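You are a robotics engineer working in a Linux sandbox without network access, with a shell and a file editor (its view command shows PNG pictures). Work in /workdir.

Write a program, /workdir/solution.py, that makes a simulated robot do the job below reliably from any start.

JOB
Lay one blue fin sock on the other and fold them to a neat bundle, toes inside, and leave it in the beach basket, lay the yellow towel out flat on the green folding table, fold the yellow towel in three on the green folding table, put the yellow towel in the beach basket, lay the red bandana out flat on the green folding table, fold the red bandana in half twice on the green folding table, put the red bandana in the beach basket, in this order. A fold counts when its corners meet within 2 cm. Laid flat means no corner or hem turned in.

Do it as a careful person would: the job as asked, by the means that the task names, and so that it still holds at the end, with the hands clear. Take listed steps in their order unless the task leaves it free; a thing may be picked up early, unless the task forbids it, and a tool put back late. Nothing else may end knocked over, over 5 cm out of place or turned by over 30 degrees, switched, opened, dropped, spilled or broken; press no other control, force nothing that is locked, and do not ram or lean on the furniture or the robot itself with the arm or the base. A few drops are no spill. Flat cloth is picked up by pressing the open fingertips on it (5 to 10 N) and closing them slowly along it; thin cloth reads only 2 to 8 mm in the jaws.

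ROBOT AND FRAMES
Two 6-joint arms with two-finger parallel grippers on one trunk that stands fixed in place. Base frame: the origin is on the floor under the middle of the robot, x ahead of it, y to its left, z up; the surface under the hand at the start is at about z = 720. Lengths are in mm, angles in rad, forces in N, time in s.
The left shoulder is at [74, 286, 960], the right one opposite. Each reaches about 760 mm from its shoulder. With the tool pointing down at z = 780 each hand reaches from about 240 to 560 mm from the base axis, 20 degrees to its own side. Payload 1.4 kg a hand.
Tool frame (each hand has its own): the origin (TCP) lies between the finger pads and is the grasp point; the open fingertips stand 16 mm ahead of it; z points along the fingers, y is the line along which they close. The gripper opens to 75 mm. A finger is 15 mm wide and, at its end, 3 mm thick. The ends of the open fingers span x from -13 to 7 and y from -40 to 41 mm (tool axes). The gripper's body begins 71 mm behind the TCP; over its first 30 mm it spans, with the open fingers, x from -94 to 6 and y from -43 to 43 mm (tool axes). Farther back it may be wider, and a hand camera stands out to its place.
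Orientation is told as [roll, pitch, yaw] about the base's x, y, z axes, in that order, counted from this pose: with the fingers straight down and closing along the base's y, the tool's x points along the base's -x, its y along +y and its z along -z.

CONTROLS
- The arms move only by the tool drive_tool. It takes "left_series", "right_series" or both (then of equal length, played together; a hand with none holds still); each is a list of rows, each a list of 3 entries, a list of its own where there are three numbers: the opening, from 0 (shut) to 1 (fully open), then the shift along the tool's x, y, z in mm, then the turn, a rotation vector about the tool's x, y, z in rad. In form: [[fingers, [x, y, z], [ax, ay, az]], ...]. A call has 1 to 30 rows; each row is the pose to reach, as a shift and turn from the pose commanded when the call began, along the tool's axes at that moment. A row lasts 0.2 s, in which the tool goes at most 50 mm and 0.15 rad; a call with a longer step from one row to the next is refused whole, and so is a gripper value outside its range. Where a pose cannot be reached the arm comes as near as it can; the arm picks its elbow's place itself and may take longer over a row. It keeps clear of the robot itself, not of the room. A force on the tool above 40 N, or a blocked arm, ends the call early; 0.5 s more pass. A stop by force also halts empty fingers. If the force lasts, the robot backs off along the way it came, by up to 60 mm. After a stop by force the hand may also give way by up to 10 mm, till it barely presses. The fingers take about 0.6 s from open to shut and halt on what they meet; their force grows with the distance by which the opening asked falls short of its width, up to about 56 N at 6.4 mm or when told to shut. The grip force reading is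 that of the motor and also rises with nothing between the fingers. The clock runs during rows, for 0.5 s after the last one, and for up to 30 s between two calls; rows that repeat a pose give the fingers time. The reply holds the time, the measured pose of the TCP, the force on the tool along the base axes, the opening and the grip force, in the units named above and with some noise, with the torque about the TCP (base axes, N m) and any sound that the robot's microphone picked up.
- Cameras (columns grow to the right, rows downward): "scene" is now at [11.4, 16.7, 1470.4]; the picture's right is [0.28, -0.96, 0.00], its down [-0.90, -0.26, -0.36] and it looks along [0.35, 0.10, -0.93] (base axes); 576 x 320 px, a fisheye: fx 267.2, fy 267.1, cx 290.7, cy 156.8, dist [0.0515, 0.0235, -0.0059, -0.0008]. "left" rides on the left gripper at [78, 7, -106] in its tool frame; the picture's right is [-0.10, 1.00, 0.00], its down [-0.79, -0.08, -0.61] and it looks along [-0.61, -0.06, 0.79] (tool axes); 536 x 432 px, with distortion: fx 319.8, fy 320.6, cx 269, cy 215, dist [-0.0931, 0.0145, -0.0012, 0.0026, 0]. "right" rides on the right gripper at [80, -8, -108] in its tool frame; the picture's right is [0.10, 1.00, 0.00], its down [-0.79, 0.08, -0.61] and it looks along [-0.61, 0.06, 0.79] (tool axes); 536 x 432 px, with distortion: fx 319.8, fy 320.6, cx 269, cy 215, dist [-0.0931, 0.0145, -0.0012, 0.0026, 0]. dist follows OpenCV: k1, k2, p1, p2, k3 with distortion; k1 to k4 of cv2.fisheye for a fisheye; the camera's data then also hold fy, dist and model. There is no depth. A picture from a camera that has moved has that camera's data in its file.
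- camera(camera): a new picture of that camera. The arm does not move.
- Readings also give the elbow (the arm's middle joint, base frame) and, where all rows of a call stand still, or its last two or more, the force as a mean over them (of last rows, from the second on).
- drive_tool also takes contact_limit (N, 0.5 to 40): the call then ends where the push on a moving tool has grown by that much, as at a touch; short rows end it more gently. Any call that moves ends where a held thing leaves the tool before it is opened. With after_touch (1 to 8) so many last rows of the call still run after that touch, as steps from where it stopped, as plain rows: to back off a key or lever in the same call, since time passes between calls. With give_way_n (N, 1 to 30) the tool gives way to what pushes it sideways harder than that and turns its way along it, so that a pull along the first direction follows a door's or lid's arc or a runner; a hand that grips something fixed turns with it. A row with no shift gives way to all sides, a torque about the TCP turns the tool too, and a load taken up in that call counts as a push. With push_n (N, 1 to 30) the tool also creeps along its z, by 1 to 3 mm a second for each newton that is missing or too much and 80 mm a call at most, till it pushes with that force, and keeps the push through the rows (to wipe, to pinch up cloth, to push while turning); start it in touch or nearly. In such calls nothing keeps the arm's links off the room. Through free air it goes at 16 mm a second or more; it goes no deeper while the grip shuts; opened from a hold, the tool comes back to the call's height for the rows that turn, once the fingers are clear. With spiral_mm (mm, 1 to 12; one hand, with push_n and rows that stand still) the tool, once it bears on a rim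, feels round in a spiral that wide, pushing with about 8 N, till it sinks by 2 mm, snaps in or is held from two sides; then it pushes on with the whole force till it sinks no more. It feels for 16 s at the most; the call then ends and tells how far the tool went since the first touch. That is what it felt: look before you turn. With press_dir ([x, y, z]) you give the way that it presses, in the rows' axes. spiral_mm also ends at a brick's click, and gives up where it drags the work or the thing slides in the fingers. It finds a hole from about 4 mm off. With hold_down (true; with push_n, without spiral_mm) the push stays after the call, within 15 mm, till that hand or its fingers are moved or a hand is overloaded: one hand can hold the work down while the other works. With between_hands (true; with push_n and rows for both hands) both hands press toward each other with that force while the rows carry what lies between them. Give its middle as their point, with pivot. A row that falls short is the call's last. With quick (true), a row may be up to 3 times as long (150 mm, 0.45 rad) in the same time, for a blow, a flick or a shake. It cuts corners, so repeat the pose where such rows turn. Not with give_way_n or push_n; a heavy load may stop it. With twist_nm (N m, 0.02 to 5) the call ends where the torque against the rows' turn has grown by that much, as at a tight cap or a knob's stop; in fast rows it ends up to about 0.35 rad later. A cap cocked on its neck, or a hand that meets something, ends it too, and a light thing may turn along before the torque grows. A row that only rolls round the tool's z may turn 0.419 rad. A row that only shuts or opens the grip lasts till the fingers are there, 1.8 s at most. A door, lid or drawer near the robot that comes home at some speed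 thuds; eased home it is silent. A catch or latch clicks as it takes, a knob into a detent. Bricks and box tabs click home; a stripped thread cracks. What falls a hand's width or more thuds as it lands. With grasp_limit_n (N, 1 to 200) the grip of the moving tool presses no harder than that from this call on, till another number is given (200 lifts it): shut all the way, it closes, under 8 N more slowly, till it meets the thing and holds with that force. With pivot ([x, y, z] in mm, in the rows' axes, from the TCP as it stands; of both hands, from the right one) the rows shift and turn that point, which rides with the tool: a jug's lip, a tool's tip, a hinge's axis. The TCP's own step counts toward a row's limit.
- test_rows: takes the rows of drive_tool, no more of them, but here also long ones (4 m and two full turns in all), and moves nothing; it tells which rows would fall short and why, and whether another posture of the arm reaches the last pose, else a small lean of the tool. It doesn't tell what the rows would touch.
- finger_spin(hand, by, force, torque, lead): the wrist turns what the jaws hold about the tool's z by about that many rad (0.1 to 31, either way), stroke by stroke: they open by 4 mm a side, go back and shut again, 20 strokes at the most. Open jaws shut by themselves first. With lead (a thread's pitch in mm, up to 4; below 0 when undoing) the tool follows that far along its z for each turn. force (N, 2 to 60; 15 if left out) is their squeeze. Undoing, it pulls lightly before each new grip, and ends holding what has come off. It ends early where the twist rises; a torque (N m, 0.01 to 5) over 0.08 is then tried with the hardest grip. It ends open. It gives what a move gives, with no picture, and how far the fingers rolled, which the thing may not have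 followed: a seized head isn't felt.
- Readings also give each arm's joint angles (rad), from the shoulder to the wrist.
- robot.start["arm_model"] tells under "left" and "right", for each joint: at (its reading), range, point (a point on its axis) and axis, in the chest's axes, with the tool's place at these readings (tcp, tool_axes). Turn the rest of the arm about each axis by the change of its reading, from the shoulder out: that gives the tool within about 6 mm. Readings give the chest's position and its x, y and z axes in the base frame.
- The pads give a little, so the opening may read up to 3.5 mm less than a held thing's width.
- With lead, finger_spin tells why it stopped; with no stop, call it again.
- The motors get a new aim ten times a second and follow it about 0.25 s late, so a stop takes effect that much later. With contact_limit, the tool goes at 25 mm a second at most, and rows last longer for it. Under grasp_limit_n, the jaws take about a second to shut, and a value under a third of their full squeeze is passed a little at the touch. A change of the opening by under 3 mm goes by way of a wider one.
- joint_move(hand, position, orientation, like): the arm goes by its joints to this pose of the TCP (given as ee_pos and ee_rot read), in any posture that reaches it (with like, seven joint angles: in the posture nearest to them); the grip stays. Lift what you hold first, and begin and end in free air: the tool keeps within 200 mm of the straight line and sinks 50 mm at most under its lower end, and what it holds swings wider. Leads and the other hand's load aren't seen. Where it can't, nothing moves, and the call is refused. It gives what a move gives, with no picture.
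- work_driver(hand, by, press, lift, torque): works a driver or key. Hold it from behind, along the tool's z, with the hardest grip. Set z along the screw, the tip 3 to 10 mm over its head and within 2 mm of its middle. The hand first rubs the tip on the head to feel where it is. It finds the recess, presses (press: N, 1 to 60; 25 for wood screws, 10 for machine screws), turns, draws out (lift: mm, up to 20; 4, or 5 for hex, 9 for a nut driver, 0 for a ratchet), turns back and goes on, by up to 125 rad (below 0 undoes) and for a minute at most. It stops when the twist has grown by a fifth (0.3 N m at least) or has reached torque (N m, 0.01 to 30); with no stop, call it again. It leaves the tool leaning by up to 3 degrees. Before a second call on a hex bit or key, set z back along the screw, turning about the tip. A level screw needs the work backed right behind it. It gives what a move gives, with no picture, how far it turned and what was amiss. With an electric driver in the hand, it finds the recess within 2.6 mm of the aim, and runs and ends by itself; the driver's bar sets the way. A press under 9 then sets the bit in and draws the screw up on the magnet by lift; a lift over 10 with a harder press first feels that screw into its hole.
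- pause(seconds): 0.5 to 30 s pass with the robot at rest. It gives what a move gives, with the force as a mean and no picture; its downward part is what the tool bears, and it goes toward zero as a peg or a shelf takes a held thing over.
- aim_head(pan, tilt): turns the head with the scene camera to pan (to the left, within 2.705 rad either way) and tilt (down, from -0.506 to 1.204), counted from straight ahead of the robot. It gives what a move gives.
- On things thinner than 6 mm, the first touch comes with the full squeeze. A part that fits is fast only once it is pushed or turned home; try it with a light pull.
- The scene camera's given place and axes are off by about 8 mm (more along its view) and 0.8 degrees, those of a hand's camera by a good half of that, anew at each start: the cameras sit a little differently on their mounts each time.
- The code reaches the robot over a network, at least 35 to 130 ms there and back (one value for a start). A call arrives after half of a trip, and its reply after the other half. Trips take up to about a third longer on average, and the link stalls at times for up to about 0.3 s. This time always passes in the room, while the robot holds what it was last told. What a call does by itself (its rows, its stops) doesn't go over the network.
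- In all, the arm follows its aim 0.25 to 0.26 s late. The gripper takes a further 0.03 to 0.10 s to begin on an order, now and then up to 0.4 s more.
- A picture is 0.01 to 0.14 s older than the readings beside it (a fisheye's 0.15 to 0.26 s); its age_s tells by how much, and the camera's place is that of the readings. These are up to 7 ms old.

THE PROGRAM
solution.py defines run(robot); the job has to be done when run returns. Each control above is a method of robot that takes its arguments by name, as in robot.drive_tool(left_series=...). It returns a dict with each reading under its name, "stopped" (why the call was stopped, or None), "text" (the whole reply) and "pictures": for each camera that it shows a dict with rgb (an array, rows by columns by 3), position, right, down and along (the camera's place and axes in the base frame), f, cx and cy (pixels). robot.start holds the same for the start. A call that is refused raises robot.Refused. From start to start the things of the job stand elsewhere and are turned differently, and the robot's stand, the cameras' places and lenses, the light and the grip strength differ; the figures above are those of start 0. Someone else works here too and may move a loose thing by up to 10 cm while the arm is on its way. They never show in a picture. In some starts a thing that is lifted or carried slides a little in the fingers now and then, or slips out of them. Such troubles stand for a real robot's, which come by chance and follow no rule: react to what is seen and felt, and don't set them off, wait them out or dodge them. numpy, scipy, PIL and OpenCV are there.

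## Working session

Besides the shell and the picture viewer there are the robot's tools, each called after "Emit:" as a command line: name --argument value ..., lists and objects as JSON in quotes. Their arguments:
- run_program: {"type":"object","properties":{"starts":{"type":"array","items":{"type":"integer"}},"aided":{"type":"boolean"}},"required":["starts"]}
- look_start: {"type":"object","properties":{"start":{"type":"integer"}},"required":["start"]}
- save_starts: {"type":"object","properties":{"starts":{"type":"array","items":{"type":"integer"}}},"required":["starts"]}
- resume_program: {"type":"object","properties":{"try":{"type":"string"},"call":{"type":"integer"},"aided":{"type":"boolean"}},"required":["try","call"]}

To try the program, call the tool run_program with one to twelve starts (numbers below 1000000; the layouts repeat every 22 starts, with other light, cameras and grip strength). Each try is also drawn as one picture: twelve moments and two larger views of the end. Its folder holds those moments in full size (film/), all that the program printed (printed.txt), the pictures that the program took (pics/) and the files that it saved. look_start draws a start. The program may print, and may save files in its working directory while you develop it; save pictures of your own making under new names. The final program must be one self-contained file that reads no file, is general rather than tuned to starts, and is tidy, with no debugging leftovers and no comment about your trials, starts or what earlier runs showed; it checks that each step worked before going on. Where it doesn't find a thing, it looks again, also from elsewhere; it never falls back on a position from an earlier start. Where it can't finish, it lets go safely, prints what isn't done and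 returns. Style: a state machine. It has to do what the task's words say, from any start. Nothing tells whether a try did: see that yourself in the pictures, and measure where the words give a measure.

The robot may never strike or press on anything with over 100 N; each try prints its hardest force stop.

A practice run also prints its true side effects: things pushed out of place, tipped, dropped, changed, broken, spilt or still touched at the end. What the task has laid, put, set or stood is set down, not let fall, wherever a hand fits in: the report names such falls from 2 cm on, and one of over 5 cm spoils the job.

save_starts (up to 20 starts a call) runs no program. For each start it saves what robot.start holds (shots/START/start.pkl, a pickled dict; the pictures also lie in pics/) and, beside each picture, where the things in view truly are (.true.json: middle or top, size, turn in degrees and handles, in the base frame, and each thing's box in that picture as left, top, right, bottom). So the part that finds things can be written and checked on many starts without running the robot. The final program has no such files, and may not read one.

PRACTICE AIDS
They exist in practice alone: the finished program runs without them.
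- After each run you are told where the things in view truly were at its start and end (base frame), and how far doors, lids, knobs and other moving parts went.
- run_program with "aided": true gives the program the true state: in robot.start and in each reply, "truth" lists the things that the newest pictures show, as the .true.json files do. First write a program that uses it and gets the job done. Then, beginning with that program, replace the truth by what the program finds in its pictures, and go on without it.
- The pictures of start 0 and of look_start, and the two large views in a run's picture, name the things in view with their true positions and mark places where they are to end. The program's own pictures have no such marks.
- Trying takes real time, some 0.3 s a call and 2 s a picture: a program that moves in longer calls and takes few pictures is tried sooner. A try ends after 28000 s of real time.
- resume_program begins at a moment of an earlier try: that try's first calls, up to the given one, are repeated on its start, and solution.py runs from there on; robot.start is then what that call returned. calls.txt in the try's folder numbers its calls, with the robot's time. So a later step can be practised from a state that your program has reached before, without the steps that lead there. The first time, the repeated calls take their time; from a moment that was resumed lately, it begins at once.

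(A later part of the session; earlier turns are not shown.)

```bash
cd /workdir && cat src/a_geometry.py src/b_vision.py
```

```text
import copy
import functools
import itertools
import math

import cv2
import numpy as np
from scipy import ndimage
from scipy.spatial import cKDTree
from scipy.spatial.transform import Rotation
from debug import note, show, nearest, lowest, V, shots, true_state, true_local, own  # dbg

TABLE_Z = 720.0
SHOULDER_Z = 960.0
JAW = 75.0
HANDS = ("left", "right")
SIDE = {"left": 1.0, "right": -1.0}
OTHER = {"left": "right", "right": "left"}
ARM_BASE = {hand: np.array([60.0, 300.0 * SIDE[hand]]) for hand in HANDS}
UPPER_ARM, FOREARM, WRIST_LINK, ELBOW_CRANK = 264.0, 252.3, 74.0, 0.2403
WRIST_TO_TCP = np.array([44.1, 0.0, 166.4])
TCP_TO_TIP = np.array([4.0, 0.0, 16.0])
FINGERS_DOWN = np.diag([-1.0, 1.0, -1.0])
UP = np.array([0.0, 0.0, 1.0])
PLATE_FRONT = 152.0
MAX_TWIST = 1.85
JOINT_STIFFNESS = np.array([68e3, 68e3, 68e3, 16e3, 16e3, 16e3])

# A pose is an array: the fingertips' place, the tool's yaw, tilt and roll, and the jaws' gap.
X, Y, Z, YAW, TILT, ROLL, GAP = range(7)


# What a state tells: its step is seen to be done, it has acted and must look again, or an earlier step has come undone.
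DONE, AGAIN, UNDONE = range(3)


class Setback(Exception):
    """A step did not work out; the state machine looks again and carries on from what it sees."""


# ---------------------------------------------------------------- geometry

def unit(v):
    v = np.asarray(v, float)
    return v / np.maximum(np.linalg.norm(v, axis=-1, keepdims=True), 1e-9)


def dist(a, b):
    return np.linalg.norm(np.asarray(a, float) - np.asarray(b, float), axis=-1)


def heading(v):
    return math.atan2(v[1], v[0])


def direction(angle):
    return np.array([math.cos(angle), math.sin(angle)])


def perp(v):
    v = np.asarray(v, float)
    return np.stack([-v[..., 1], v[..., 0]], -1)


def turned(v, angle):
    return np.asarray(v, float) * math.cos(angle) + perp(v) * math.sin(angle)


def wrap(angle, period=2 * math.pi):
    return (angle + period / 2) % period - period / 2


def off_line(points, start, end):
    """How far points lie from the stretch between start and end."""
    share = np.clip((points - start) @ (end - start) / dist(start, end)**2, 0, 1)
    return dist(points, start + share[..., None] * (end - start))


def spin(rotvec):
    return cv2.Rodrigues(np.asarray(rotvec, float))[0]


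# ---------------------------------------------------------------- arm model

def tool_axes(pose):
    """Axes of a tool whose fingers lean by the pose's tilt toward its yaw, and by its roll to the left of that."""
    return spin(pose[YAW] * UP) @ spin([pose[ROLL], -pose[TILT], 0.0]) @ FINGERS_DOWN


def tool_angles(axes):
    """The yaw, tilt and roll that give these axes."""
    lean = unit(axes[:2, 2]) * math.acos(np.clip(-axes[2, 2], -1, 1))
    yaw = heading((spin([*perp(lean), 0.0]) @ axes @ FINGERS_DOWN)[:, 0])
    return (yaw, *turned(lean, -yaw))


def solve_arm(hand, pose):
    """Joint angles (signed as on the right arm) for a pose, and the reach to spare in mm."""
    axes = tool_axes(pose)
    x, y, z = axes.T
    wrist = pose[:3] - axes @ (WRIST_TO_TCP + TCP_TO_TIP)
    q1 = heading(wrist[:2] - ARM_BASE[hand])
    out = np.array([math.cos(q1), math.sin(q1), 0.0])
    pitch = math.atan2(z @ out, z[2]) % (2 * math.pi)
    q5 = math.asin(max(-1.0, min(1.0, z[1] * out[0] - z[0] * out[1])))
    hinge = out * math.cos(pitch) - UP * math.sin(pitch)
    q6 = math.atan2(-(hinge @ y), hinge @ x)
    r = math.hypot(*(wrist[:2] - ARM_BASE[hand])) - 20.0 - WRIST_LINK * math.sin(pitch)
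    h = wrist[2] - SHOULDER_Z - WRIST_LINK * math.cos(pitch)
    span = math.hypot(r, h)
    cosine = (span**2 - UPPER_ARM**2 - FOREARM**2) / (2 * UPPER_ARM * FOREARM)
    bend = math.acos(max(-1.0, min(1.0, cosine)))
    q2 = math.atan2(r, h) - math.atan2(FOREARM * math.sin(bend), UPPER_ARM + FOREARM * math.cos(bend))
    q3 = bend + ELBOW_CRANK
    return np.array([q1, q2, q3, pitch - q2 - q3, q5, q6]), UPPER_ARM + FOREARM - span


def arm_frames(hand, q):
    """The chain shoulder, elbow, wrist pitch joint, wrist, TCP, and the tool's axes."""
    out = np.array([math.cos(q[0]), math.sin(q[0]), 0.0])
    across = np.array([-out[1], out[0], 0.0])

    def link(angle):
        return out * math.sin(angle) + UP * math.cos(angle)

    pitch = q[1] + q[2] + q[3]
    shoulder = np.array([*ARM_BASE[hand], SHOULDER_Z]) + 20.0 * out
    elbow = shoulder + UPPER_ARM * link(q[1])
    knuckle = elbow + FOREARM * link(q[1] + q[2] - ELBOW_CRANK)
    wrist = knuckle + WRIST_LINK * link(pitch)
    hinge = link(pitch + math.pi / 2)
    z = link(pitch) * math.cos(q[4]) + across * math.sin(q[4])
    side = across * math.cos(q[4]) - link(pitch) * math.sin(q[4])
    x = hinge * math.cos(q[5]) + side * math.sin(q[5])
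    y = side * math.cos(q[5]) - hinge * math.sin(q[5])
    axes = np.array([x, y, z]).T
    return np.array([shoulder, elbow, knuckle, wrist, wrist + axes @ WRIST_TO_TCP]), axes


# Balls (x, y, z, radius) in the tool frame that cover the fingers, the gripper and its camera.
TOOL_BALLS = np.array([[-8, 0, -20, 14], [-25, 0, -50, 28], [-82, 36, -88, 32], [-82, -36, -88, 32], [-20, 38, -80, 29],
                       [-20, -38, -80, 29], [-44, 0, -130, 34], [25, 0, -115, 14], [85, 0, -112, 26]], float)
PLATE_MARGINS = np.array([8, 8, 8, 8, 8, 8, 8, 18, 0, 0])


def arm_balls(hand, q):
    """Balls (x, y, z, radius) that cover the arm; those of the tool come first."""
    chain, axes = arm_frames(hand, q)
    tool = np.column_stack([chain[4] + TOOL_BALLS[:, :3] @ axes.T, TOOL_BALLS[:, 3]])
    links = np.vstack([chain[3], np.linspace(chain[2], chain[1], 7), np.linspace(chain[1], chain[0], 7)[1:]])
    return np.vstack([tool, np.column_stack([links, [54, 74] + [66] * 5 + [72] * 7])])


def plate_gap(hand, q):
    """How far the hand and wrist keep from the plate that carries the arms."""
    balls = arm_balls(hand, q)[1:len(TOOL_BALLS) + 2]
    plate = np.clip(balls[:, :3], [-100, -410, 0], [PLATE_FRONT, 410, 895])
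    return (dist(balls[:, :3], plate) - np.minimum(balls[:, 3], 46) - PLATE_MARGINS).min()


def within_reach(hand, pose, spare=12.0):
    """Whether the arm takes this pose clear of its joint stops, its own plate and the table."""
    q, left_over = solve_arm(hand, pose)
    if left_over < spare or not (abs(q[0]) < 2.3 and -1.2 < q[1] < 1.95 and q[2] < 2.92
                                 and abs(q[3]) < 1.42 and abs(q[4]) < 1.3 and abs(q[5]) < 1.95):
        return False
    balls = arm_balls(hand, q)[2:len(TOOL_BALLS)]
    margin = 13 + np.clip((dist(pose[:2], ARM_BASE[hand]) - 480) / 3, 0, 25)
    return bool(plate_gap(hand, q) > margin and (balls[:, 2] - balls[:, 3] > TABLE_Z + 8).all())


def balls_gap(a, b):
    """The least distance between two sets of balls, or between each two of two rows of such sets."""
    a, b = a[..., :, None, :], b[..., None, :, :]
    return (dist(a[..., :3], b[..., :3]) - a[..., 3] - b[..., 3]).min((-1, -2))


def pose_balls(hand, pose):
    return arm_balls(hand, solve_arm(hand, pose)[0])


def arms_gap(poses):
    """The distance between the two arms at these poses."""
    return balls_gap(*(pose_balls(hand, poses[hand]) for hand in HANDS))


def outward(hand, xy):
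    """The heading from the arm's base to a point."""
    return heading(np.asarray(xy[:2], float) - ARM_BASE[hand])


def stance(hand, xy, height, yaw=None, tilt=0.0, gap=0.0, max_tilt=2.1, min_tilt=-0.4, spare=16.0):
    """The pose at this height over the table that leans most nearly by tilt; None if there is none."""
    yaw = outward(hand, xy) if yaw is None else yaw
    leans = tilt + 0.1 * np.array(sorted(range(-12, 22), key=abs))
    for lean in leans[(leans <= max(max_tilt, tilt)) & (leans >= min(min_tilt, tilt))]:
        pose = np.array([xy[0], xy[1], TABLE_Z + height, yaw, lean, 0.0, gap])
        if within_reach(hand, pose, spare):
            return pose
    return None


def leaned(hand, pose, lean):
    """The pose with the fingers leaning further away from the arm's base."""
    pose = np.array(pose, float)
    pose[TILT:GAP] += lean * direction(outward(hand, pose) - pose[YAW])
    return pose


LEANS = 0.08 * np.array(sorted(range(-6, 28), key=abs))


def poise(hand, xy, height, yaw=None, lean=(0.0, 0.0), spare=16.0):
    """A pose for carrying, as near to this yaw and lean (base axes) as the arm allows; None if there is none."""
    bearing = outward(hand, xy)
    twist = 0.0 if yaw is None else np.clip(yaw - bearing, -MAX_TWIST, MAX_TWIST)
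    for yaw in bearing + np.linspace(twist, 0.0, 1 + int(abs(twist) / 0.2)):
        pose = np.array([xy[0], xy[1], TABLE_Z + height, yaw, *turned(lean, -yaw), 0.0])
        for more in LEANS:
            if within_reach(hand, leaned(hand, pose, more), spare):
                return leaned(hand, pose, more)
    return None


def pressing(hand, pose, force):
    """The pose to command so that the soft joints press the fingertips straight down where they stand in this one."""
    def tip_frame(q):
        chain, axes = arm_frames(hand, q)
        return chain[4] + axes @ TCP_TO_TIP, axes

    q = solve_arm(hand, pose)[0]
    levers = np.array([tip_frame(q + 1e-4 * step)[0][2] - tip_frame(q)[0][2] for step in np.eye(6)]) / 1e-4
    tip, axes = tip_frame(q - force * levers / JOINT_STIFFNESS)
    yaw, tilt, roll = tool_angles(axes)
    return np.array([*tip, pose[YAW] + wrap(yaw - pose[YAW]), tilt, roll, pose[GAP]])


def lean_of(pose):
    return turned(pose[TILT:GAP], pose[YAW])


def altered(pose, xy=None, height=None, gap=None, rise=0.0):
    pose = np.array(pose, float)
    if xy is not None:
        pose[:2] = xy
    if height is not None:
        pose[Z] = TABLE_Z + height
    if gap is not None:
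        pose[GAP] = gap
    pose[Z] += rise
    return pose
# ---------------------------------------------------------------- pictures

TABLE_COLOUR = np.array([0.68, 1.0, 0.85], np.float32)


def disc(radius):
    size = 2 * max(1, int(round(radius))) + 1
    return cv2.getStructuringElement(cv2.MORPH_ELLIPSE, (size, size))


def grown(mask, radius):
    return cv2.dilate(mask.astype(np.uint8), disc(radius)) > 0


def shrunk(mask, radius):
    return cv2.erode(mask.astype(np.uint8), disc(radius)) > 0


def pieces(mask, least):
    """The connected parts of a mask with at least so many pixels, largest first."""
    count, labels, stats, _ = cv2.connectedComponentsWithStats(mask.astype(np.uint8))
    order = sorted(range(1, count), key=lambda i: -stats[i, cv2.CC_STAT_AREA])
    return [labels == i for i in order if stats[i, cv2.CC_STAT_AREA] >= least]


def coloured(image, name):
    """Which pixels have this colour, in an image scaled so that the table shows as TABLE_COLOUR."""
    r, g, b = image[..., 0], image[..., 1], image[..., 2]
    if name == "green":
        return (g > 1.14 * r) & (g < 2.3 * r + 0.05) & (b < 1.03 * g) & (b > 0.62 * g) & (g > 0.22)
    if name == "blue":
        return (b > 1.3 * g + 0.03) & (b > 1.8 * r + 0.05)
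    if name == "yellow":
        return (r > 0.92 * g) & (r < 1.55 * g) & (b < 0.66 * g - 0.03) & (g > 0.25)
    if name == "red":
        return (r > 1.55 * g + 0.04) & (r > 1.6 * b + 0.04) & (b > 0.62 * g - 0.04)
    if name == "white":
        return (r > 0.9 * g) & (r > 0.9 * b) & (r > 0.85)
    if name == "tan":
        return (r > 1.0 * g) & (r < 1.8 * g) & (b < 0.75 * g) & (g > 0.1)
    if name == "weave":
        return (r > 0.92 * g) & (r < 1.6 * g) & (b < 0.75 * g) & ((b > 0.45 * g) | (g - b < 0.42))
    return (image.max(-1) < 0.55) & (image.max(-1) - image.min(-1) < 0.09)


class View:
    """One picture with the model of the camera that took it."""

    def __init__(self, picture):
        self.rgb = np.ascontiguousarray(picture["rgb"], dtype=np.uint8)
        self.origin = np.array(picture["position"], float)
        self.axes = np.array([picture[k] for k in ("right", "down", "along")], float).T
        self.focal = np.array([picture["f"], picture.get("fy", picture["f"])], float)
        self.centre = np.array([picture["cx"], picture["cy"]], float)
        self.fisheye = picture.get("model") == "fisheye"
        self.lens = np.array(picture.get("dist", np.zeros(5)), float)
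        self.image = None
        self.hidden = np.zeros(self.rgb.shape[:2], bool)

    def balance(self, fallback):
        """Scales the colours by those of the table, and returns the table's colour."""
        rows, cols = np.mgrid[2:self.rgb.shape[0]:6, 2:self.rgb.shape[1]:6].reshape(2, -1)
        x, y = self.on_plane(np.column_stack([cols, rows]), TABLE_Z).T
        samples = self.rgb[rows, cols].astype(np.float32)
        r, g, b = samples.T
        table = ((g > 1.17 * r) & (g < 2.1 * r) & (b < 1.12 * g) & (b > 0.65 * g) & (g > 40)
                 & (x > 150) & (x < 850) & (abs(y) < 700))
        colour = np.median(samples[table], axis=0) if table.sum() > 120 else fallback
        self.image = self.rgb.astype(np.float32) * (TABLE_COLOUR / colour).astype(np.float32)
        return colour

    def remounted(self, mount):
        """This view with the camera shifted (mm) and turned (mrad) along its own axes."""
        view = copy.copy(self)
        view.origin = self.origin + self.axes @ mount[:3]
        view.axes = self.axes @ spin(mount[3:] / 1000)
        return view

    def pixels(self, points):
        """Where points of the base frame show; far outside the picture if they do not."""
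        local = (np.asarray(points, float) - self.origin) @ self.axes
        x, y, z = local[..., 0], local[..., 1], local[..., 2]
        k = self.lens
        if self.fisheye:
            r = np.maximum(np.hypot(x, y), 1e-9)
            t = np.arctan2(r, z)
            t2 = t * t
            scale = t * (1 + t2 * (k[0] + t2 * (k[1] + t2 * (k[2] + t2 * k[3])))) / r
            u, v, seen = x * scale, y * scale, t < 1.45
        else:
            depth = np.maximum(z, 1e-3)
            x, y = x / depth, y / depth
            r2 = np.minimum(x * x + y * y, 4.0)
            scale = 1 + r2 * (k[0] + r2 * (k[1] + r2 * k[4]))
            u = x * scale + 2 * k[2] * x * y + k[3] * (r2 + 2 * x * x)
            v = y * scale + k[2] * (r2 + 2 * y * y) + 2 * k[3] * x * y
            seen = r2 < 2.2
        return np.where(seen[..., None], np.stack([u, v], -1) * self.focal + self.centre, -1e4)

    def rays(self, pixels):
        pixels = np.asarray(pixels, float).reshape(-1, 1, 2)
        matrix = np.array([[self.focal[0], 0, self.centre[0]], [0, self.focal[1], self.centre[1]], [0, 0, 1]])
        undistort = cv2.fisheye.undistortPoints if self.fisheye else cv2.undistortPoints
        flat = undistort(pixels, matrix, self.lens).reshape(-1, 2)
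        return np.column_stack([flat, np.ones(len(flat))]) @ self.axes.T

    def on_plane(self, pixels, z):
        rays = self.rays(pixels)
        return self.origin[:2] + rays[:, :2] * ((z - self.origin[2]) / np.minimum(rays[:, 2:], -1e-3))


class Chart:
    """A view redrawn as seen from straight above: columns run along x, rows along y."""

    def __init__(self, view, low, high, step, height=3.0):
        self.low, self.step = np.array(low, float), step
        xs, ys = (np.arange(low[i], high[i], step) for i in range(2))
        self.grid = np.stack(np.meshgrid(xs, ys), -1)
        level = np.full(self.grid.shape[:2] + (1,), TABLE_Z + height)
        where = view.pixels(np.concatenate([self.grid, level], -1)).astype(np.float32)
        self.image = cv2.remap(view.image, where, None, cv2.INTER_LINEAR)
        self.seen = cv2.remap((~view.hidden).astype(np.float32), where, None, cv2.INTER_LINEAR) > 0.99

    def complete_with(self, other):
        fresh = other.seen & ~self.seen
        self.image[fresh] = other.image[fresh]
        self.seen |= fresh

    def mask(self, colour):
        return coloured(self.image, colour) & self.seen

    def cells(self, xy):
        return (np.asarray(xy, float) - self.low) / self.step

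    def at(self, layer, xy):
        """The values of a layer of this chart at points of the table."""
        cells = np.round(self.cells(xy)).astype(int)
        return layer[np.clip(cells[..., 1], 0, layer.shape[0] - 1), np.clip(cells[..., 0], 0, layer.shape[1] - 1)]

    def polygon(self, corners):
        layer = np.zeros(self.seen.shape, np.uint8)
        cv2.fillPoly(layer, [np.round(self.cells(corners)).astype(np.int32)], 1)
        return layer > 0

    def depth(self, mask):
        """How many mm each cell lies inside the mask."""
        return np.minimum(cv2.distanceTransform(mask.astype(np.uint8), cv2.DIST_L2, 5), max(mask.shape)) * self.step

    def patches(self, colour, least, within=None):
        """The pieces of cloth of this colour, with their white pattern, from an area of least mm2 on."""
        allowed = self.seen if within is None else within
        mask = self.mask(colour) & allowed
        if colour != "blue":
            core = grown(shrunk(mask, 2 / self.step), 2 / self.step)
            mask = core | (self.mask("white") & allowed & grown(core, 26 / self.step))
            bridged = shrunk(grown(mask, 9 / self.step), 9 / self.step)
            mask |= bridged & ~self.mask("green") & self.seen
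        mask = grown(shrunk(mask, 2 / self.step), 2 / self.step)
        found = [ndimage.binary_fill_holes(part) for part in pieces(mask, least / self.step**2)]
        return [Patch(self, part) for part in found if (part & self.mask(colour)).sum() > 0.3 * part.sum()]


class Patch:
    """The outline of a thing on a chart: points counter-clockwise, 2 mm apart."""

    SPACING = 2.0

    def __init__(self, chart, mask):
        self.chart, self.mask = chart, mask
        self.area = mask.sum() * chart.step**2
        self.centre = chart.grid[mask].mean(0)
        contour = max(cv2.findContours(mask.astype(np.uint8), cv2.RETR_EXTERNAL, cv2.CHAIN_APPROX_NONE)[0], key=len)
        ring = contour[:, 0].astype(float)[::1 if cv2.contourArea(contour, True) > 0 else -1]
        ring = ndimage.gaussian_filter1d(chart.low + chart.step * ring, 1.0, axis=0, mode="wrap")
        ring = np.vstack([ring, ring[:1]])
        run = np.r_[0, np.cumsum(dist(ring[1:], ring[:-1]))]
        marks = np.linspace(0, run[-1], max(8, int(run[-1] / self.SPACING)), endpoint=False)
        ring = np.column_stack([np.interp(marks, run, ring[:, i]) for i in range(2)])
        self.normals = -perp(unit(np.roll(ring, -2, 0) - np.roll(ring, 2, 0)))
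        self.outline = ring + 0.5 * chart.step * self.normals
        self.real = chart.at(shrunk(chart.seen, 3 / chart.step + 1), self.outline)
        inner = (self.outline > chart.low + 4) & (self.outline < chart.grid[-1, -1] - 4)
        self.real &= inner.all(1)

    def cells(self):
        return self.chart.grid[self.mask]

    def farthest(self, way):
        return self.outline[np.argmax(self.outline @ way)]

    def corners(self, leg=34.0, widest=2.3):
        """The places where the outline comes to a point."""
        ring, count = self.outline, len(self.outline)
        k = int(leg / self.SPACING)
        before, after = unit(ring - np.roll(ring, k, 0)), unit(np.roll(ring, -k, 0) - ring)
        turn = np.arctan2((perp(before) * after).sum(1), (before * after).sum(1))
        peaks = (turn == ndimage.maximum_filter1d(turn, k, mode="wrap")) & (turn > math.pi - widest)
        peaks &= ndimage.minimum_filter1d(self.real, k, mode="wrap")
        return [Corner(*(ring[(i + way * np.arange(count // 2)) % count] for way in (1, -1)), k)
                for i in np.nonzero(peaks)[0] if count > 4 * k]


class Corner:
    """A point of an outline, with the two straight edges that leave it."""

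    def __init__(self, onward, backward, k):
        self.edges, self.lengths, anchors, self.crook = [], [], [], 0.0
        for side in (onward, backward):
            leg = side[3:k + 1]
            way = np.linalg.eigh(np.cov(leg.T))[1][:, 1]
            way = way * np.sign(way @ (leg[-1] - leg[0]))
            off = abs((side - leg.mean(0)) @ perp(way))
            strays = np.nonzero(off[k:] > 3 + 0.16 * np.arange(len(off) - k))[0]
            self.edges.append(way)
            self.lengths.append(Patch.SPACING * (k + strays[0] if len(strays) else len(side)))
            self.crook = max(self.crook, off[3:k + 1].max())
            anchors.append(leg.mean(0))
        self.angle = math.acos(np.clip(self.edges[0] @ self.edges[1], -1, 1))
        self.inward = unit(self.edges[0] + self.edges[1])
        normals = perp(self.edges)
        meet = np.linalg.lstsq(normals, (normals * anchors).sum(1), rcond=None)[0]
        self.blunt = float(dist(meet, onward[0]))
        self.point = meet if self.blunt < 7 else onward[0]

    def squareness(self):
        """How much this looks like one of the cloth's own corners lying free, from 0 to 1."""
        flaws = (self.angle - math.pi / 2) / 0.3, self.crook / 2.5, self.blunt / 9
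        return math.exp(-0.5 * sum(flaw**2 for flaw in flaws))


class Rect:
    """A rectangle on the table: its middle, the heading of its first side, and its two sizes."""

    def __init__(self, centre, angle, size):
        self.centre, self.angle, self.size = np.array(centre, float), angle, np.array(size, float)
        self.axes = np.array([direction(angle), perp(direction(angle))])

    @classmethod
    def around(cls, points):
        """The smallest rectangle round the points, its first side the one nearer to the x axis."""
        centre, size, degrees = cv2.minAreaRect(np.asarray(points, np.float32))
        quarter = round(degrees / 90)
        return cls(centre, math.radians(degrees - 90 * quarter), size[::-1] if quarter % 2 else size)

    def corners(self, margin=0.0):
        signs = np.array([[-1, -1], [1, -1], [1, 1], [-1, 1]])
        return self.centre + (signs * (self.size / 2 + margin)) @ self.axes

    def inside(self, xy):
        """How far points lie inside; negative outside."""
        return (self.size / 2 - abs((np.asarray(xy, float) - self.centre) @ self.axes.T)).min(-1)
```

```bash
cd /workdir && cat src/c_rig.py src/d_calib.py
```

```text
# ---------------------------------------------------------------- the robot

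ROW_TIME = 0.2
HEAD_TILT = 1.1
# What shut jaws read at most when they caught nothing, and after a cloth has slipped out of them.
EMPTY, EMPTIED = 0.75, 1.45
FULL_SQUEEZE = 200.0
# Leans of the fingers, away from the arm's base and toward the robot, that may bring a pose into reach; least first.
EASINGS = sorted(itertools.product(0.02 * np.arange(-30, 60), (0.0, 0.05, 0.1, 0.2)), key=lambda lean: abs(lean[0]) + 4 * lean[1])


class Slid(Setback):
    """A move was stopped because some cloth left the fingers, though they still hold some."""


class Bumped(Setback):
    """A move was stopped because the fingers met something."""


def true_frame(hand, joints, errors):
    """The TCP and tool axes of an arm with these errors: six joint offsets (mrad), a base shift (mm)."""
    chain, axes = arm_frames(hand, joints + errors[:6] / 1000)
    return chain[4] + errors[6:], axes


class Arm:
    """What is known of one arm: its command, its readings and its calibration."""

    def __init__(self, hand, reply):
        self.hand = hand
        self.errors = np.zeros(9)
        self.anchored, self.slipped, self.squeeze = False, False, FULL_SQUEEZE
        self.read(reply)
        self.resync()

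    def read(self, reply):
        q = np.array(reply[self.hand + "_joint angles"], float)[[0, 1, 3, 4, 5, 6]]
        q[4] = math.pi / 2 - q[4]
        self.joints = q * np.where([1, 0, 0, 0, 1, 1], -SIDE[self.hand], 1.0)
        self.width = float(reply[self.hand + "_width"])
        self.force = np.array(reply[self.hand + "_force"], float)

    def frame(self):
        """The true TCP and tool axes, as far as they are known."""
        return true_frame(self.hand, self.joints, self.errors)

    def tip(self):
        tcp, axes = self.frame()
        return tcp + axes @ TCP_TO_TIP

    def holds(self):
        return self.pose[GAP] < 1 and self.width > (EMPTIED if self.slipped else EMPTY)

    def resync(self, gap=None):
        """Takes the measured pose for the commanded one."""
        chain, axes = arm_frames(self.hand, self.joints)
        self.sent = chain[4], axes
        self.pose = np.array([*self.tip(), *tool_angles(self.frame()[1]), self.width if gap is None else gap])
        self.pose[YAW] = self.joints[0] + wrap(self.pose[YAW] - self.joints[0])

    def joints_for(self, pose):
        return solve_arm(self.hand, pose - np.r_[self.errors[6:], np.zeros(4)])[0] - self.errors[:6] / 1000

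    def command_for(self, pose):
        """The TCP and tool axes to command so that the hand truly takes this pose."""
        chain, axes = arm_frames(self.hand, self.joints_for(pose))
        return chain[4], axes

    def leaned_into_reach(self, pose):
        """The pose, turned and tilted as little as is needed to keep the arm off its limits."""
        pose, twist = altered(pose), self.joints_for(pose)[5]
        pose[YAW] += twist - np.clip(twist, -2.0, 2.0)
        for change, back in EASINGS:
            trial = leaned(self.hand, pose, change)
            trial[TILT:GAP] += back * direction(math.pi - pose[YAW])
            q = self.joints_for(trial)
            if q[2] > ELBOW_CRANK + 0.4 and abs(q[3]) < 1.5 and plate_gap(self.hand, q) > 8:
                return trial
        raise Setback(f"the {self.hand} arm cannot reach {np.round(pose[:3])}")

    def row_for(self, pose):
        (origin, start), (tcp, axes) = self.sent, self.command_for(pose)
        return [float(np.clip(pose[GAP], 0.0, JAW) / JAW), (start.T @ (tcp - origin)).tolist(),
                Rotation.from_matrix(start.T @ axes).as_rotvec().tolist()]


def hand_view(view, hand, joints, errors, mount):
    """A hand camera's view, put where an arm with these errors really holds it."""
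    (read, read_axes), (true, true_axes) = arm_frames(hand, joints), true_frame(hand, joints, errors)
    view = view.remounted(mount)
    turn = true_axes @ read_axes.T
    view.origin, view.axes = true + turn @ (view.origin - read[4]), turn @ view.axes
    return view


class Rig:
    """Moves the arms by poses of the base frame and takes calibrated pictures."""

    def __init__(self, robot):
        self.robot = robot
        self.arms = {hand: Arm(hand, robot.start) for hand in HANDS}
        self.mounts = {name: np.zeros(6) for name in ("scene",) + HANDS}
        self.table_colours = {name: np.array([90.0, 132.0, 112.0]) for name in self.mounts}
        self.pan, self.clashes, self.at_rest = None, 0, False

    def pose(self, hand):
        return self.arms[hand].pose.copy()

    def read(self, reply):
        for arm in self.arms.values():
            arm.read(reply)
        self.at_rest = False
        return reply

    def rest(self):
        """Lets the robot come to rest, since a picture taken straight after a move still shows it on its way."""
        if not self.at_rest:
            self.read(self.robot.pause(seconds=0.5))
            self.at_rest = True

    def move(self, paths, speed=210.0, turn_rate=0.6, quick=False):
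        """Takes the hands through their lists of poses together, starting and stopping gently."""
        if any(path is None or any(pose is None for pose in path) for path in paths.values()):
            raise Setback("a part of the way is out of reach")
        paths = {hand: np.atleast_2d(np.array(path, float)) for hand, path in paths.items()}
        legs = max(len(path) for path in paths.values())
        paths = {hand: np.vstack([self.pose(hand), path] + [path[-1]] * (legs - len(path)))
                 for hand, path in paths.items()}
        steps = np.array([np.diff(path, axis=0) for path in paths.values()])
        spans = np.maximum.reduce([np.linalg.norm(steps[..., :3], axis=-1) / speed,
                                   np.linalg.norm(steps[..., YAW:GAP], axis=-1) / turn_rate,
                                   abs(steps[..., GAP]) / min(speed, 110.0)]).max(0)
        clock = np.r_[0, np.cumsum(np.maximum(spans, 1e-3))]
        count = math.ceil(clock[-1] / ROW_TIME)
        limit = 3.0 if quick else 1.0
        while True:
            pace = np.r_[0.5, np.ones(count - 1), 0.5] if count > 1 else np.ones(1)
            times = clock[-1] * np.cumsum(pace) / pace.sum()
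            poses = {hand: [self.arms[hand].leaned_into_reach(np.array([np.interp(t, clock, c) for c in path.T]))
                            for t in times] for hand, path in paths.items()}
            excess = max(max(self.step_sizes(hand, poses[hand])) for hand in poses) / limit
            if excess < 1:
                break
            if count > 150:
                raise Setback("the way is not smooth enough to follow")
            count = math.ceil(count * min(excess, 1.5))
        for part in np.array_split(np.arange(len(times)), math.ceil(len(times) / 30)):
            try:
                self.play({hand: [poses[hand][i] for i in part] for hand in poses}, quick=quick)
            except Slid:
                lags = sum(dist(np.array(poses[hand])[part, :3], self.pose(hand)[:3]) for hand in poses)
                rest = {hand: poses[hand][part[lags.argmin()]:] for hand in poses}
                return self.move(rest, speed, turn_rate, quick)

    def sweep(self, paths):
        """Takes the hands swiftly through their poses, one to a row wherever a row goes so far."""
        steps = np.max([self.step_sizes(hand, path) for hand, path in paths.items()], axis=0)
        marks = np.concatenate([i + np.linspace(0, 1, math.ceil(step / 2.95) + 1)[1:] for i, step in enumerate(steps)])
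        note("sweep", steps, level=2)  # dbg
        self.play({hand: list(np.transpose([np.interp(marks, range(len(path) + 1), column)
                                            for column in np.vstack([self.pose(hand), path]).T]))
                   for hand, path in paths.items()}, quick=True)

    def step_sizes(self, hand, poses):
        """The steps to and between these poses, as shares of what one row may take."""
        arm = self.arms[hand]
        frames = [arm.sent] + [arm.command_for(pose) for pose in poses]
        return [max(dist(a[0], b[0]) / 49.0, np.linalg.norm(cv2.Rodrigues(a[1].T @ b[1])[0]) / 0.14)
                for a, b in zip(frames, frames[1:])]

    def play(self, poses, quick=False, squeeze=FULL_SQUEEZE):
        rows = {hand + "_series": [self.arms[hand].row_for(pose) for pose in poses[hand]] for hand in poses}
        options = {"quick": True} if quick else {}
        if any(self.arms[hand].squeeze != squeeze for hand in poses):
            options["grasp_limit_n"] = squeeze
        try:
            reply = self.read(self.robot.drive_tool(**rows, **options))
        except self.robot.Refused as refusal:
            raise Setback(f"a move was refused: {refusal}") from None
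        trouble = reply["stopped"] or ("out of reach" if "out of reach" in reply["text"] else None)
        for hand, path in poses.items():
            arm = self.arms[hand]
            arm.pose, arm.sent, arm.squeeze = path[-1], arm.command_for(path[-1]), squeeze
            if trouble:
                arm.resync(path[-1][GAP])
                arm.anchored = False
                arm.slipped |= "left the tool" in trouble and f"{hand} hand" in trouble
            arm.slipped &= path[-1][GAP] < 1
            note("   ", hand[0], np.round(path[-1], 2), "off", np.round(arm.tip() - path[-1][:3]), "F", arm.force, "w", arm.width, level=2)  # dbg
        self.clashes += "the other arm" in reply["text"]
        if trouble and "left the tool" in trouble and all(self.arms[hand].holds() for hand in poses):
            raise Slid("the cloth slid in the fingers")
        arrived = all(dist(self.arms[hand].tip(), path[-1][:3]) < 28 for hand, path in poses.items())
        if trouble and not (arrived and ("blocked" in trouble or "out of reach" in trouble)):
            raise (Bumped if "force on the tool" in trouble else Setback)(f"a move fell short: {trouble}")

    def anchor(self, hand):
        """Commands the present pose outright, since rows only ever count from the last command."""
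        arm = self.arms[hand]
        if not arm.anchored:
            tcp, axes = arm.sent
            angles = Rotation.from_matrix(axes @ FINGERS_DOWN).as_euler("xyz")
            try:
                self.read(self.robot.joint_move(hand=hand, position=tcp.tolist(), orientation=angles.tolist()))
                arm.anchored = True
            except self.robot.Refused:
                arm.resync(arm.pose[GAP])
            note("anchor", hand, arm.anchored, arm.tip() - arm.pose[:3])  # dbg

    def snapshot(self, camera):
        """A picture with the camera's place as the robot tells it."""
        self.rest()
        view = View(self.robot.camera(camera=camera)["pictures"][camera])
        self.table_colours[camera] = view.balance(self.table_colours[camera])
        return view

    def look_from_head(self, pan=0.0):
        if pan != self.pan:
            self.read(self.robot.aim_head(pan=pan, tilt=HEAD_TILT))
            self.pan = pan
        view = self.snapshot("scene").remounted(self.mounts["scene"])
        layer = np.zeros(view.hidden.shape, np.uint8)
        for hand, arm in self.arms.items():
            balls = arm_balls(hand, arm.joints + arm.errors[:6] / 1000) + np.r_[arm.errors[6:], 0]
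            balls[:2, 3] += arm.width / 2
            for ball, (u, v) in zip(balls, view.pixels(balls[:, :3])):
                radius = 1.15 * view.focal[0] * min(ball[3], 46) / dist(ball[:3], view.origin)
                cv2.circle(layer, (int(u), int(v)), int(radius), 1, -1)
        front = np.linspace([PLATE_FRONT + 4, -412, 895], [PLATE_FRONT + 4, 412, 895], 12)
        plate = view.pixels(np.vstack([front, front[::-1] - [200, 0, 0]]))
        cv2.fillPoly(layer, [plate[plate[:, 0] > -1e3].astype(np.int32)], 1)
        view.hidden = layer > 0
        return view

    def look_from_hand(self, hand):
        arm = self.arms[hand]
        view = hand_view(self.snapshot(hand), hand, arm.joints, arm.errors, self.mounts[hand])
        view.hidden = gripper_mask(view, *arm.frame(), arm.width)
        return view


def gripper_mask(view, tcp, axes, width):
    """The pixels of a hand camera's picture that show its own gripper."""
    layer = np.zeros(view.hidden.shape, np.uint8)
    finger = np.array([[9, -2, 18], [9, 6, 18], [-14, -2, 16], [-14, 12, 8], [-75, -2, -70],
                       [-75, 42, -70], [-12, 42, -70], [-12, -2, -70]], float)
    solids = [(finger + [0, width / 2, 0]) * [1, side, 1] for side in (-1, 1)]
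    solids.append(np.array(list(itertools.product((-96, 6), (-56, 56), (-62, -75))), float))
    for solid in solids:
        corners = view.pixels(tcp + solid @ axes.T)
        cv2.fillConvexPoly(layer, cv2.convexHull(corners[corners[:, 0] > -1e3].astype(np.int32)), 1)
    plain = np.any([coloured(view.image, name) for name in ("green", "blue", "yellow", "red")], axis=0)
    plain = grown(shrunk(plain | (view.image.min(-1) > 0.95), 2), 2)
    return grown((grown(layer, 14) & ~plain) | shrunk(layer, 35), 2)
# ---------------------------------------------------------------- calibration

class Calibration:
    """Finds the joint offsets and camera mounts that make all pictures and touches agree."""

    ARM_SPREAD = np.array([12.0, 20.0, 30.0, 60.0, 30.0, 45.0, 12.0, 6.0, 8.0])
    HAND_SPREAD = np.array([3.5, 3.5, 6.0, 7.0, 7.0, 7.0])
    SCENE_SPREAD = np.array([7.0, 7.0, 12.0, 11.0, 11.0, 11.0])
    LEVEL = TABLE_Z + 4.0

    def __init__(self, scene, patches):
        self.scene = scene
        points = np.vstack([patch.outline[patch.real] for patch in patches])
        self.normals = np.vstack([patch.normals[patch.real] for patch in patches])
        self.marks = scene.pixels(self.lifted(points))
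        self.low, self.high = points.min(0) - 70, points.max(0) + 70
        self.sightings, self.fingertips, self.touches = [], [], []
        self.spread = np.r_[self.SCENE_SPREAD, np.tile(np.r_[self.ARM_SPREAD, self.HAND_SPREAD], 2), 2.0]
        self.values = np.zeros(len(self.spread))

    def lifted(self, points):
        return np.column_stack([points, np.full(len(points), self.LEVEL)])

    @staticmethod
    def share(values, hand):
        """One arm's errors and its camera's mount."""
        part = values[6 + 15 * HANDS.index(hand):][:15]
        return part[:9], part[9:]

    def add_picture(self, arm, view, colour):
        chain, axes = arm_frames(arm.hand, arm.joints)
        view.hidden = gripper_mask(view, chain[4], axes, arm.width)
        patches = Chart(view, self.low, self.high, 1.0, self.LEVEL - TABLE_Z).patches(colour, 1500)
        if sum(patch.real.sum() for patch in patches) > 80:
            points = np.vstack([patch.outline[patch.real] for patch in patches])[::3]
            normals = np.vstack([patch.normals[patch.real] for patch in patches])[::3]
            self.sightings.append((arm.hand, arm.joints, view, view.pixels(self.lifted(points)), normals))
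        dark = grown(shrunk(coloured(cv2.blur(view.image, (3, 3)), "dark"), 1), 2)
        for side in (-1, 1):
            tip = chain[4] + axes @ [6.5, side * (arm.width / 2 + 1.8), 16.0]
            u, v = np.round(view.pixels(tip)).astype(int)
            parts = [part for part in pieces(dark[v - 32:v + 48, u - 32:u + 32], 120) if part[-1].any()]
            if parts:
                rows, cols = np.nonzero(parts[0])
                pixel = np.array([cols[rows <= rows.min() + 3].mean() + u - 32, rows.min() + v - 32])
                self.fingertips.append((arm.hand, view, tip, pixel))

    def add_touch(self, arm):
        self.touches.append((arm.hand, arm.joints))

    def seen_by_hands(self, values):
        return [hand_view(view, hand, joints, *self.share(values, hand)).on_plane(pixels, self.LEVEL)
                for hand, joints, view, pixels, _ in self.sightings]

    def misfits(self, values, pairs):
        """Outline, fingertip, touch and prior misfits, each in units of its spread."""
        marks = self.scene.remounted(values[:6]).on_plane(self.marks, self.LEVEL)
        marks = marks + values[-1] * self.normals
        outline = [((points - marks[index]) * self.normals[index]).sum(1) * weight
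                   for points, (index, weight) in zip(self.seen_by_hands(values), pairs)]
        tips = np.ravel([view.remounted(self.share(values, hand)[1]).pixels(tip) - pixel
                         for hand, view, tip, pixel in self.fingertips]) / 2.5
        heights, drifts = [], []
        for hand, joints in self.touches:
            tcp, axes = true_frame(hand, joints, self.share(values, hand)[0])
            heights.append(((tcp + axes @ [7.0, 0, 16.0])[2] - TABLE_Z) / 0.8)
        for hand in HANDS:
            joints = np.array([0.0, 0.7, 1.6, 0.84, 0.0, 0.0])
            errors = self.share(values, hand)[0]
            drifts.append((true_frame(hand, joints, errors)[0] - arm_frames(hand, joints)[0][4]) / 3.5)
        return np.concatenate([*outline, tips / (1 + tips**2 / 4)**0.25, heights, *drifts, values / self.spread])

    def solve(self):
        """Fits the values and returns how far the outlines typically still lie apart, in mm."""
        apart = []
        for tolerance in (40, 40, 30, 20, 12, 8, 5, 4, 3, 3):
            marks = self.scene.remounted(self.values[:6]).on_plane(self.marks, self.LEVEL)
            marks = marks + self.values[-1] * self.normals
            tree = cKDTree(np.hstack([marks, 1.5 * tolerance * self.normals]))
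            pairs, apart = [], []
            for points, sighting in zip(self.seen_by_hands(self.values), self.sightings):
                gaps, index = tree.query(np.hstack([points, 1.5 * tolerance * sighting[4]]))
                pairs.append((index, 2.0 / math.sqrt(len(points)) / (1 + (gaps / (1.5 * tolerance))**2)))
                apart.append(np.median(abs(((points - marks[index]) * self.normals[index]).sum(1))))
            misfit = self.misfits(self.values, pairs)
            slopes = np.array([self.misfits(self.values + 0.05 * step, pairs) - misfit
                               for step in np.eye(len(self.values))]).T / 0.05
            self.values = self.values - np.linalg.lstsq(slopes, misfit, rcond=None)[0]
        note("calib", np.round(apart, 1), len(self.fingertips), np.round(self.values))  # dbg
        return float(np.median(apart)) if apart else math.inf

    def apply(self, rig):
        rig.mounts["scene"] = self.values[:6]
        for hand, arm in rig.arms.items():
            arm.errors, rig.mounts[hand] = self.share(self.values, hand)
            sent = arm.sent
            arm.resync(arm.pose[GAP])
            arm.sent = sent
```

```bash
cd /workdir && cat src/e_plan.py
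```

```text
# ---------------------------------------------------------------- planning grips

PINCH_TILT = 0.62
ARMS_APART = 14.0
HOVER = 60.0


def seen_outlines(patches):
    return np.vstack([np.zeros((0, 2))] + [patch.outline[patch.real] for patch in patches])


class Spot:
    """A place to pinch: one finger comes down so deep inside the cloth's outline, the other a gap further out."""

    YAWS = 24
    SQUEEZE = FULL_SQUEEZE
    # The grips that came to nothing since the last one that worked.
    balked = []

    def __init__(self, point, inward, depth, slack=0.55, pointed=False, gap=None):
        self.point, self.inward, self.depth = np.array(point, float), unit(inward), depth
        self.slack, self.pointed = slack, pointed
        self.gap = gap or depth + 12.0

    def shifted(self, by):
        spot = copy.copy(self)
        spot.point = self.point + by
        return spot

    def carried(self, pivot, goal, turn):
        """This spot once the cloth's point at the pivot has come to the goal, and the cloth has turned."""
        spot = copy.copy(self)
        spot.point, spot.inward = goal + turned(self.point - pivot, turn), turned(self.inward, turn)
        return spot

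    def sighted(self, patches):
        """Where this spot lies on outlines seen anew; None if it is not there."""
        seen = [corner.point for patch in patches for corner in patch.corners()
                if self.pointed and corner.inward @ self.inward > 0.7 and dist(corner.point, self.point) < 30]
        seen = seen or [point for patch in patches for point in patch.outline[patch.real] if dist(point, self.point) < 35]
        return min(seen, key=lambda point: dist(point, self.point), default=None)

    def closing(self, pose):
        """The way from the outer to the inner finger of a hand in this pose."""
        across = perp(direction(pose[YAW]))
        return across * np.sign(across @ self.inward)

    def pose(self, like, deeper=0.0, dip=0.0):
        """The pinch's pose for a hand that is turned like this one, rolled by dip onto its outer finger."""
        gap, closing = min(JAW, self.gap + deeper), self.closing(like)
        pose = altered(like, self.point + (self.depth + deeper) * self.inward - gap / 2 * closing, gap=gap)
        pose[ROLL] += dip * (closing @ perp(direction(pose[YAW])))
        return pose

    def options(self, hand, tilts=(0.0,)):
        """The poses with which this hand can pinch here, each with its awkwardness, handiest first."""
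        if dist(self.point, ARM_BASE[hand]) > 670:
            return []
        bearing, found = outward(hand, self.point), []
        for angle in np.linspace(0, 2 * math.pi, self.YAWS, endpoint=False):
            off = abs(wrap(angle, math.pi))
            twist = wrap(heading(perp(self.inward)) + angle - bearing)
            if off > self.slack or abs(twist) > MAX_TWIST:
                continue
            upright = self.pose([0, 0, TABLE_Z, bearing + twist, 0, 0, 0])
            for tilt in tilts:
                pose = stance(hand, upright[:2], 0, upright[YAW], tilt, upright[GAP], PINCH_TILT)
                if pose is not None and within_reach(hand, altered(pose, height=HOVER), 6.0):
                    failures = sum(grip.resembles(hand, pose) for grip in self.balked)
                    found.append((off**2 + 0.1 * abs(twist) + 0.5 * abs(pose[TILT]) + 0.5 * failures, pose))
        return sorted(found, key=lambda option: option[0])


class HemCorner(Spot):
    """The place where two straight sides of a flat cloth meet, whatever the shape of its very tip."""

    YAWS = 36

    def __init__(self, point, sides, depth, gap=None):
        super().__init__(point, sides[0] + sides[1], depth, slack=0.55, gap=gap)
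        self.sides = sides

    def sighted(self, patches):
        ring = seen_outlines(patches) - self.point
        shifts = []
        for along, inward in (self.sides, self.sides[::-1]):
            beside = ring[(abs(ring @ along - 60) < 40) & (abs(ring @ inward) < np.minimum(30, ring @ along - 5))]
            if len(beside) >= 6:
                shifts.append(np.median(beside @ inward) * inward)
        return self.point + sum(shifts) if shifts else None


class Flank(Spot):
    """A place on a flat cloth's side, to be pinched with both fingers on the cloth, closing along that side."""

    INSET = 22.0
    # The ridge is raised gently, so that the cloth is not forced over a fingertip.
    SQUEEZE = 14.0

    def __init__(self, point, along, across):
        super().__init__(point, along, 0.0, gap=50.0)
        self.across = across

    def pose(self, like, deeper=0.0, dip=0.0):
        return altered(like, self.point + self.INSET * self.across, gap=self.gap + deeper)

    def sighted(self, patches):
        ring = seen_outlines(patches) - self.point
        beside = ring[(abs(ring @ self.inward) < 50) & (abs(ring @ self.across) < 30)]
        return self.point + np.median(beside @ self.across) * self.across if len(beside) >= 6 else None


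class Bulk(Spot):
    """A place well inside a cloth, to be gripped with both fingers on it."""

    def __init__(self, point, across, slack, gap=JAW):
        super().__init__(point, across, gap / 2, slack, gap=gap)

    def pose(self, like, deeper=0.0, dip=0.0):
        return altered(like, self.point, gap=min(JAW, self.gap + deeper))

    def sighted(self, patches):
        return self.point if any(dist(patch.cells(), self.point).min() < 10 for patch in patches) else None


class Grip:
    """How a hand is to pinch a spot, and by how much it is to turn before it lets go again."""

    def __init__(self, hand, spot, pose, cost, turn=0.0):
        self.hand, self.spot, self.pose, self.cost, self.turn = hand, spot, pose, cost, turn
        self.balls = np.array([pose_balls(hand, altered(pose, height=height)) for height in (0, HOVER)])

    def resembles(self, hand, pose):
        return hand == self.hand and dist(pose[:2], self.pose[:2]) < 35 and abs(pose[YAW] - self.pose[YAW]) < 0.15


def one_hand_grip(spot, hands=HANDS):
    """The handiest way to pinch a spot; None if it is out of reach."""
    grips = [Grip(hand, spot, pose, cost + dist(pose[:2], ARM_BASE[hand]) / 1000)
             for hand in hands for cost, pose in spot.options(hand)]
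    return min(grips, key=lambda grip: grip.cost, default=None)


def two_hand_grips(first, second, finish):
    """The ways to pinch two spots at once, handiest first, each as {hand: Grip}.

    finish(left spot, right spot) tells where each hand is to let go and by how much it turns till then.
    """
    ranked = []
    for spots in ((first, second), (second, first)):
        sides = []
        for hand, spot, (end, turn) in zip(HANDS, spots, finish(*spots)):
            sides.append([Grip(hand, spot, pose, cost + 0.1 * abs(turn) + max(0.0, dist(end, ARM_BASE[hand]) - 520) / 200
                               + max(0.0, abs(pose[YAW] + turn - outward(hand, end)) - MAX_TWIST), turn)
                          for cost, pose in spot.options(hand, (0.0, 0.4)) if pose[TILT] > -0.05])
        if sides:
            ranked += itertools.product(*sides)
    for left, right in sorted(ranked, key=lambda pair: pair[0].cost + pair[1].cost):
        if balls_gap(left.balls, right.balls).min() > ARMS_APART:
            yield {"left": left, "right": right}


def carrying_options(hand, wishes):
    """The poses in which a hand can meet its wish (xy, height, yaw, lean), with their awkwardness."""
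    xy, height, yaw, lean = wishes[hand]
    inward, onward = unit(wishes[OTHER[hand]][0] - xy), direction(outward(hand, xy))
    leans = (lean, lean + 0.35 * inward, lean + 0.45 * onward, lean + 0.9 * onward, lean + 0.5 * (inward + onward))
    poses = [poise(hand, xy, height, yaw + twist, trial) for twist in (0.0, -0.4, 0.4, -0.9, 0.9) for trial in leans]
    return [pose for pose in poses if pose is not None]


def passable(before, after):
    """Whether the arms keep clear of each other from one pair of poses to the next."""
    return all(arms_gap({hand: before[hand] + share * (after[hand] - before[hand]) for hand in HANDS}) > ARMS_APART - 5
               for share in (1.0, 0.5, 0.25, 0.75))


def clear_path(steps, start):
    """The paths {hand: poses} on which both hands follow a list of wishes {hand: (xy, height, yaw, lean)}."""
    pairs = [start] + [{hand: poise(hand, *wishes[hand]) for hand in HANDS} for wishes in steps]
    if any(pose is None for pair in pairs for pose in pair.values()):
        raise Setback("a part of the way is out of reach")
    if not all(map(passable, pairs, pairs[1:])):
        pairs = dodging_path(steps, start)
    return {hand: [pair[hand] for pair in pairs[1:]] for hand in HANDS}


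def dodging_path(steps, start, beam=6):
    """Pairs of poses that meet the wishes' places, the hands turning and leaning out of each other's way."""
    def strain(pose, yaw, lean):
        return (pose[YAW] - yaw)**2 + dist(lean_of(pose), lean)**2

    trails = [(0.0, [start])]
    for wishes in steps:
        options = [carrying_options(hand, wishes) for hand in HANDS]
        left, right = (np.array([pose_balls(hand, pose) for pose in poses]) for hand, poses in zip(HANDS, options))
        gaps = balls_gap(left[:, None], right[None])
        costs = np.array([cost + np.add.outer(*([strain(pose, *wishes[hand][2:])
                                                 + strain(pose, trail[-1][hand][YAW], lean_of(trail[-1][hand]))
                                                 for pose in poses] for hand, poses in zip(HANDS, options)))
                          for cost, trail in trails]) + np.clip(40 - gaps, 0, None) / 40
        longer = {}
        for t, i, j in zip(*np.unravel_index(np.argsort(costs, axis=None), costs.shape)):
            pair = {"left": options[0][i], "right": options[1][j]}
            if len(longer) < beam and gaps[i, j] > ARMS_APART and (i, j) not in longer and passable(trails[t][1][-1], pair):
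                longer[i, j] = costs[t, i, j], trails[t][1] + [pair]
        if not longer:
            raise Setback("the two hands cannot go this way together")
        trails = list(longer.values())
    return trails[0][1]


def swing_path(hand, start, goal, clearance, lead):
    """Poses from start to goal: up, round the arm's base and down; lead tells how far the swing runs ahead of the reach."""
    high, over = (altered(pose, rise=max(0.0, TABLE_Z + clearance - pose[Z])) for pose in (start, goal))
    first, last = (np.array([dist(pose[:2], ARM_BASE[hand]), outward(hand, pose), pose[Z],
                             wrap(pose[YAW] - outward(hand, pose)), *pose[TILT:]]) for pose in (high, over))
    midway = (first + last) / 2 + lead * (last - first) * [-0.5, 0.5, 0, 0, -0.5, -0.5, 0]
    marks = np.vstack([np.linspace(first, midway, 7), np.linspace(midway, last, 7)[1:]])
    poses = [np.array([*(ARM_BASE[hand] + radius * direction(bearing)), z, bearing + twist, *rest])
             for radius, bearing, z, twist, *rest in marks]
    eased = [poise(hand, pose[:2], pose[Z] - TABLE_Z, pose[YAW], lean_of(pose), 6.0) for pose in poses]
    return [start] + [pose if ease is None else altered(ease, gap=pose[GAP]) for pose, ease in zip(poses, eased)] + [goal]


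def plan_travel(starts, goals, clearance):
    """The moves, each as {hand: poses}, that take the hands to their goals together or in turn."""
    moving = [hand for hand in HANDS if abs(goals[hand] - starts[hand]).max() > 1e-3]
    best = (math.inf, [])
    for height in (clearance, 80.0):
        options = [[swing_path(hand, starts[hand], goals[hand], height, lead) for lead in (0, 1, -1)]
                   if hand in moving else [[starts[hand]]] for hand in HANDS]
        options = [[(path, np.array([pose_balls(hand, pose) for pose in path])) for path in paths]
                   for hand, paths in zip(HANDS, options)]
        for order in ([HANDS], [["left"], ["right"]], [["right"], ["left"]]):
            for (left_path, left), (right_path, right) in itertools.product(*options):
                if len(order) == 1:
                    gaps = balls_gap(left, right)
                else:
                    left_first = order[0] == ["left"]
                    gaps = np.r_[balls_gap(left, right[left_first - 1]), balls_gap(left[-left_first], right)]
                risk = (np.clip(ARMS_APART + 15 - gaps, 0, None)**2).sum() + 300 * (height < clearance)
                if risk < best[0]:
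                    paths = {"left": left_path[1:], "right": right_path[1:]}
                    best = risk, [{hand: paths[hand] for hand in group if hand in moving} for group in order]
        if best[0] < 300:
            break
    return [paths for paths in best[1] if paths]
```

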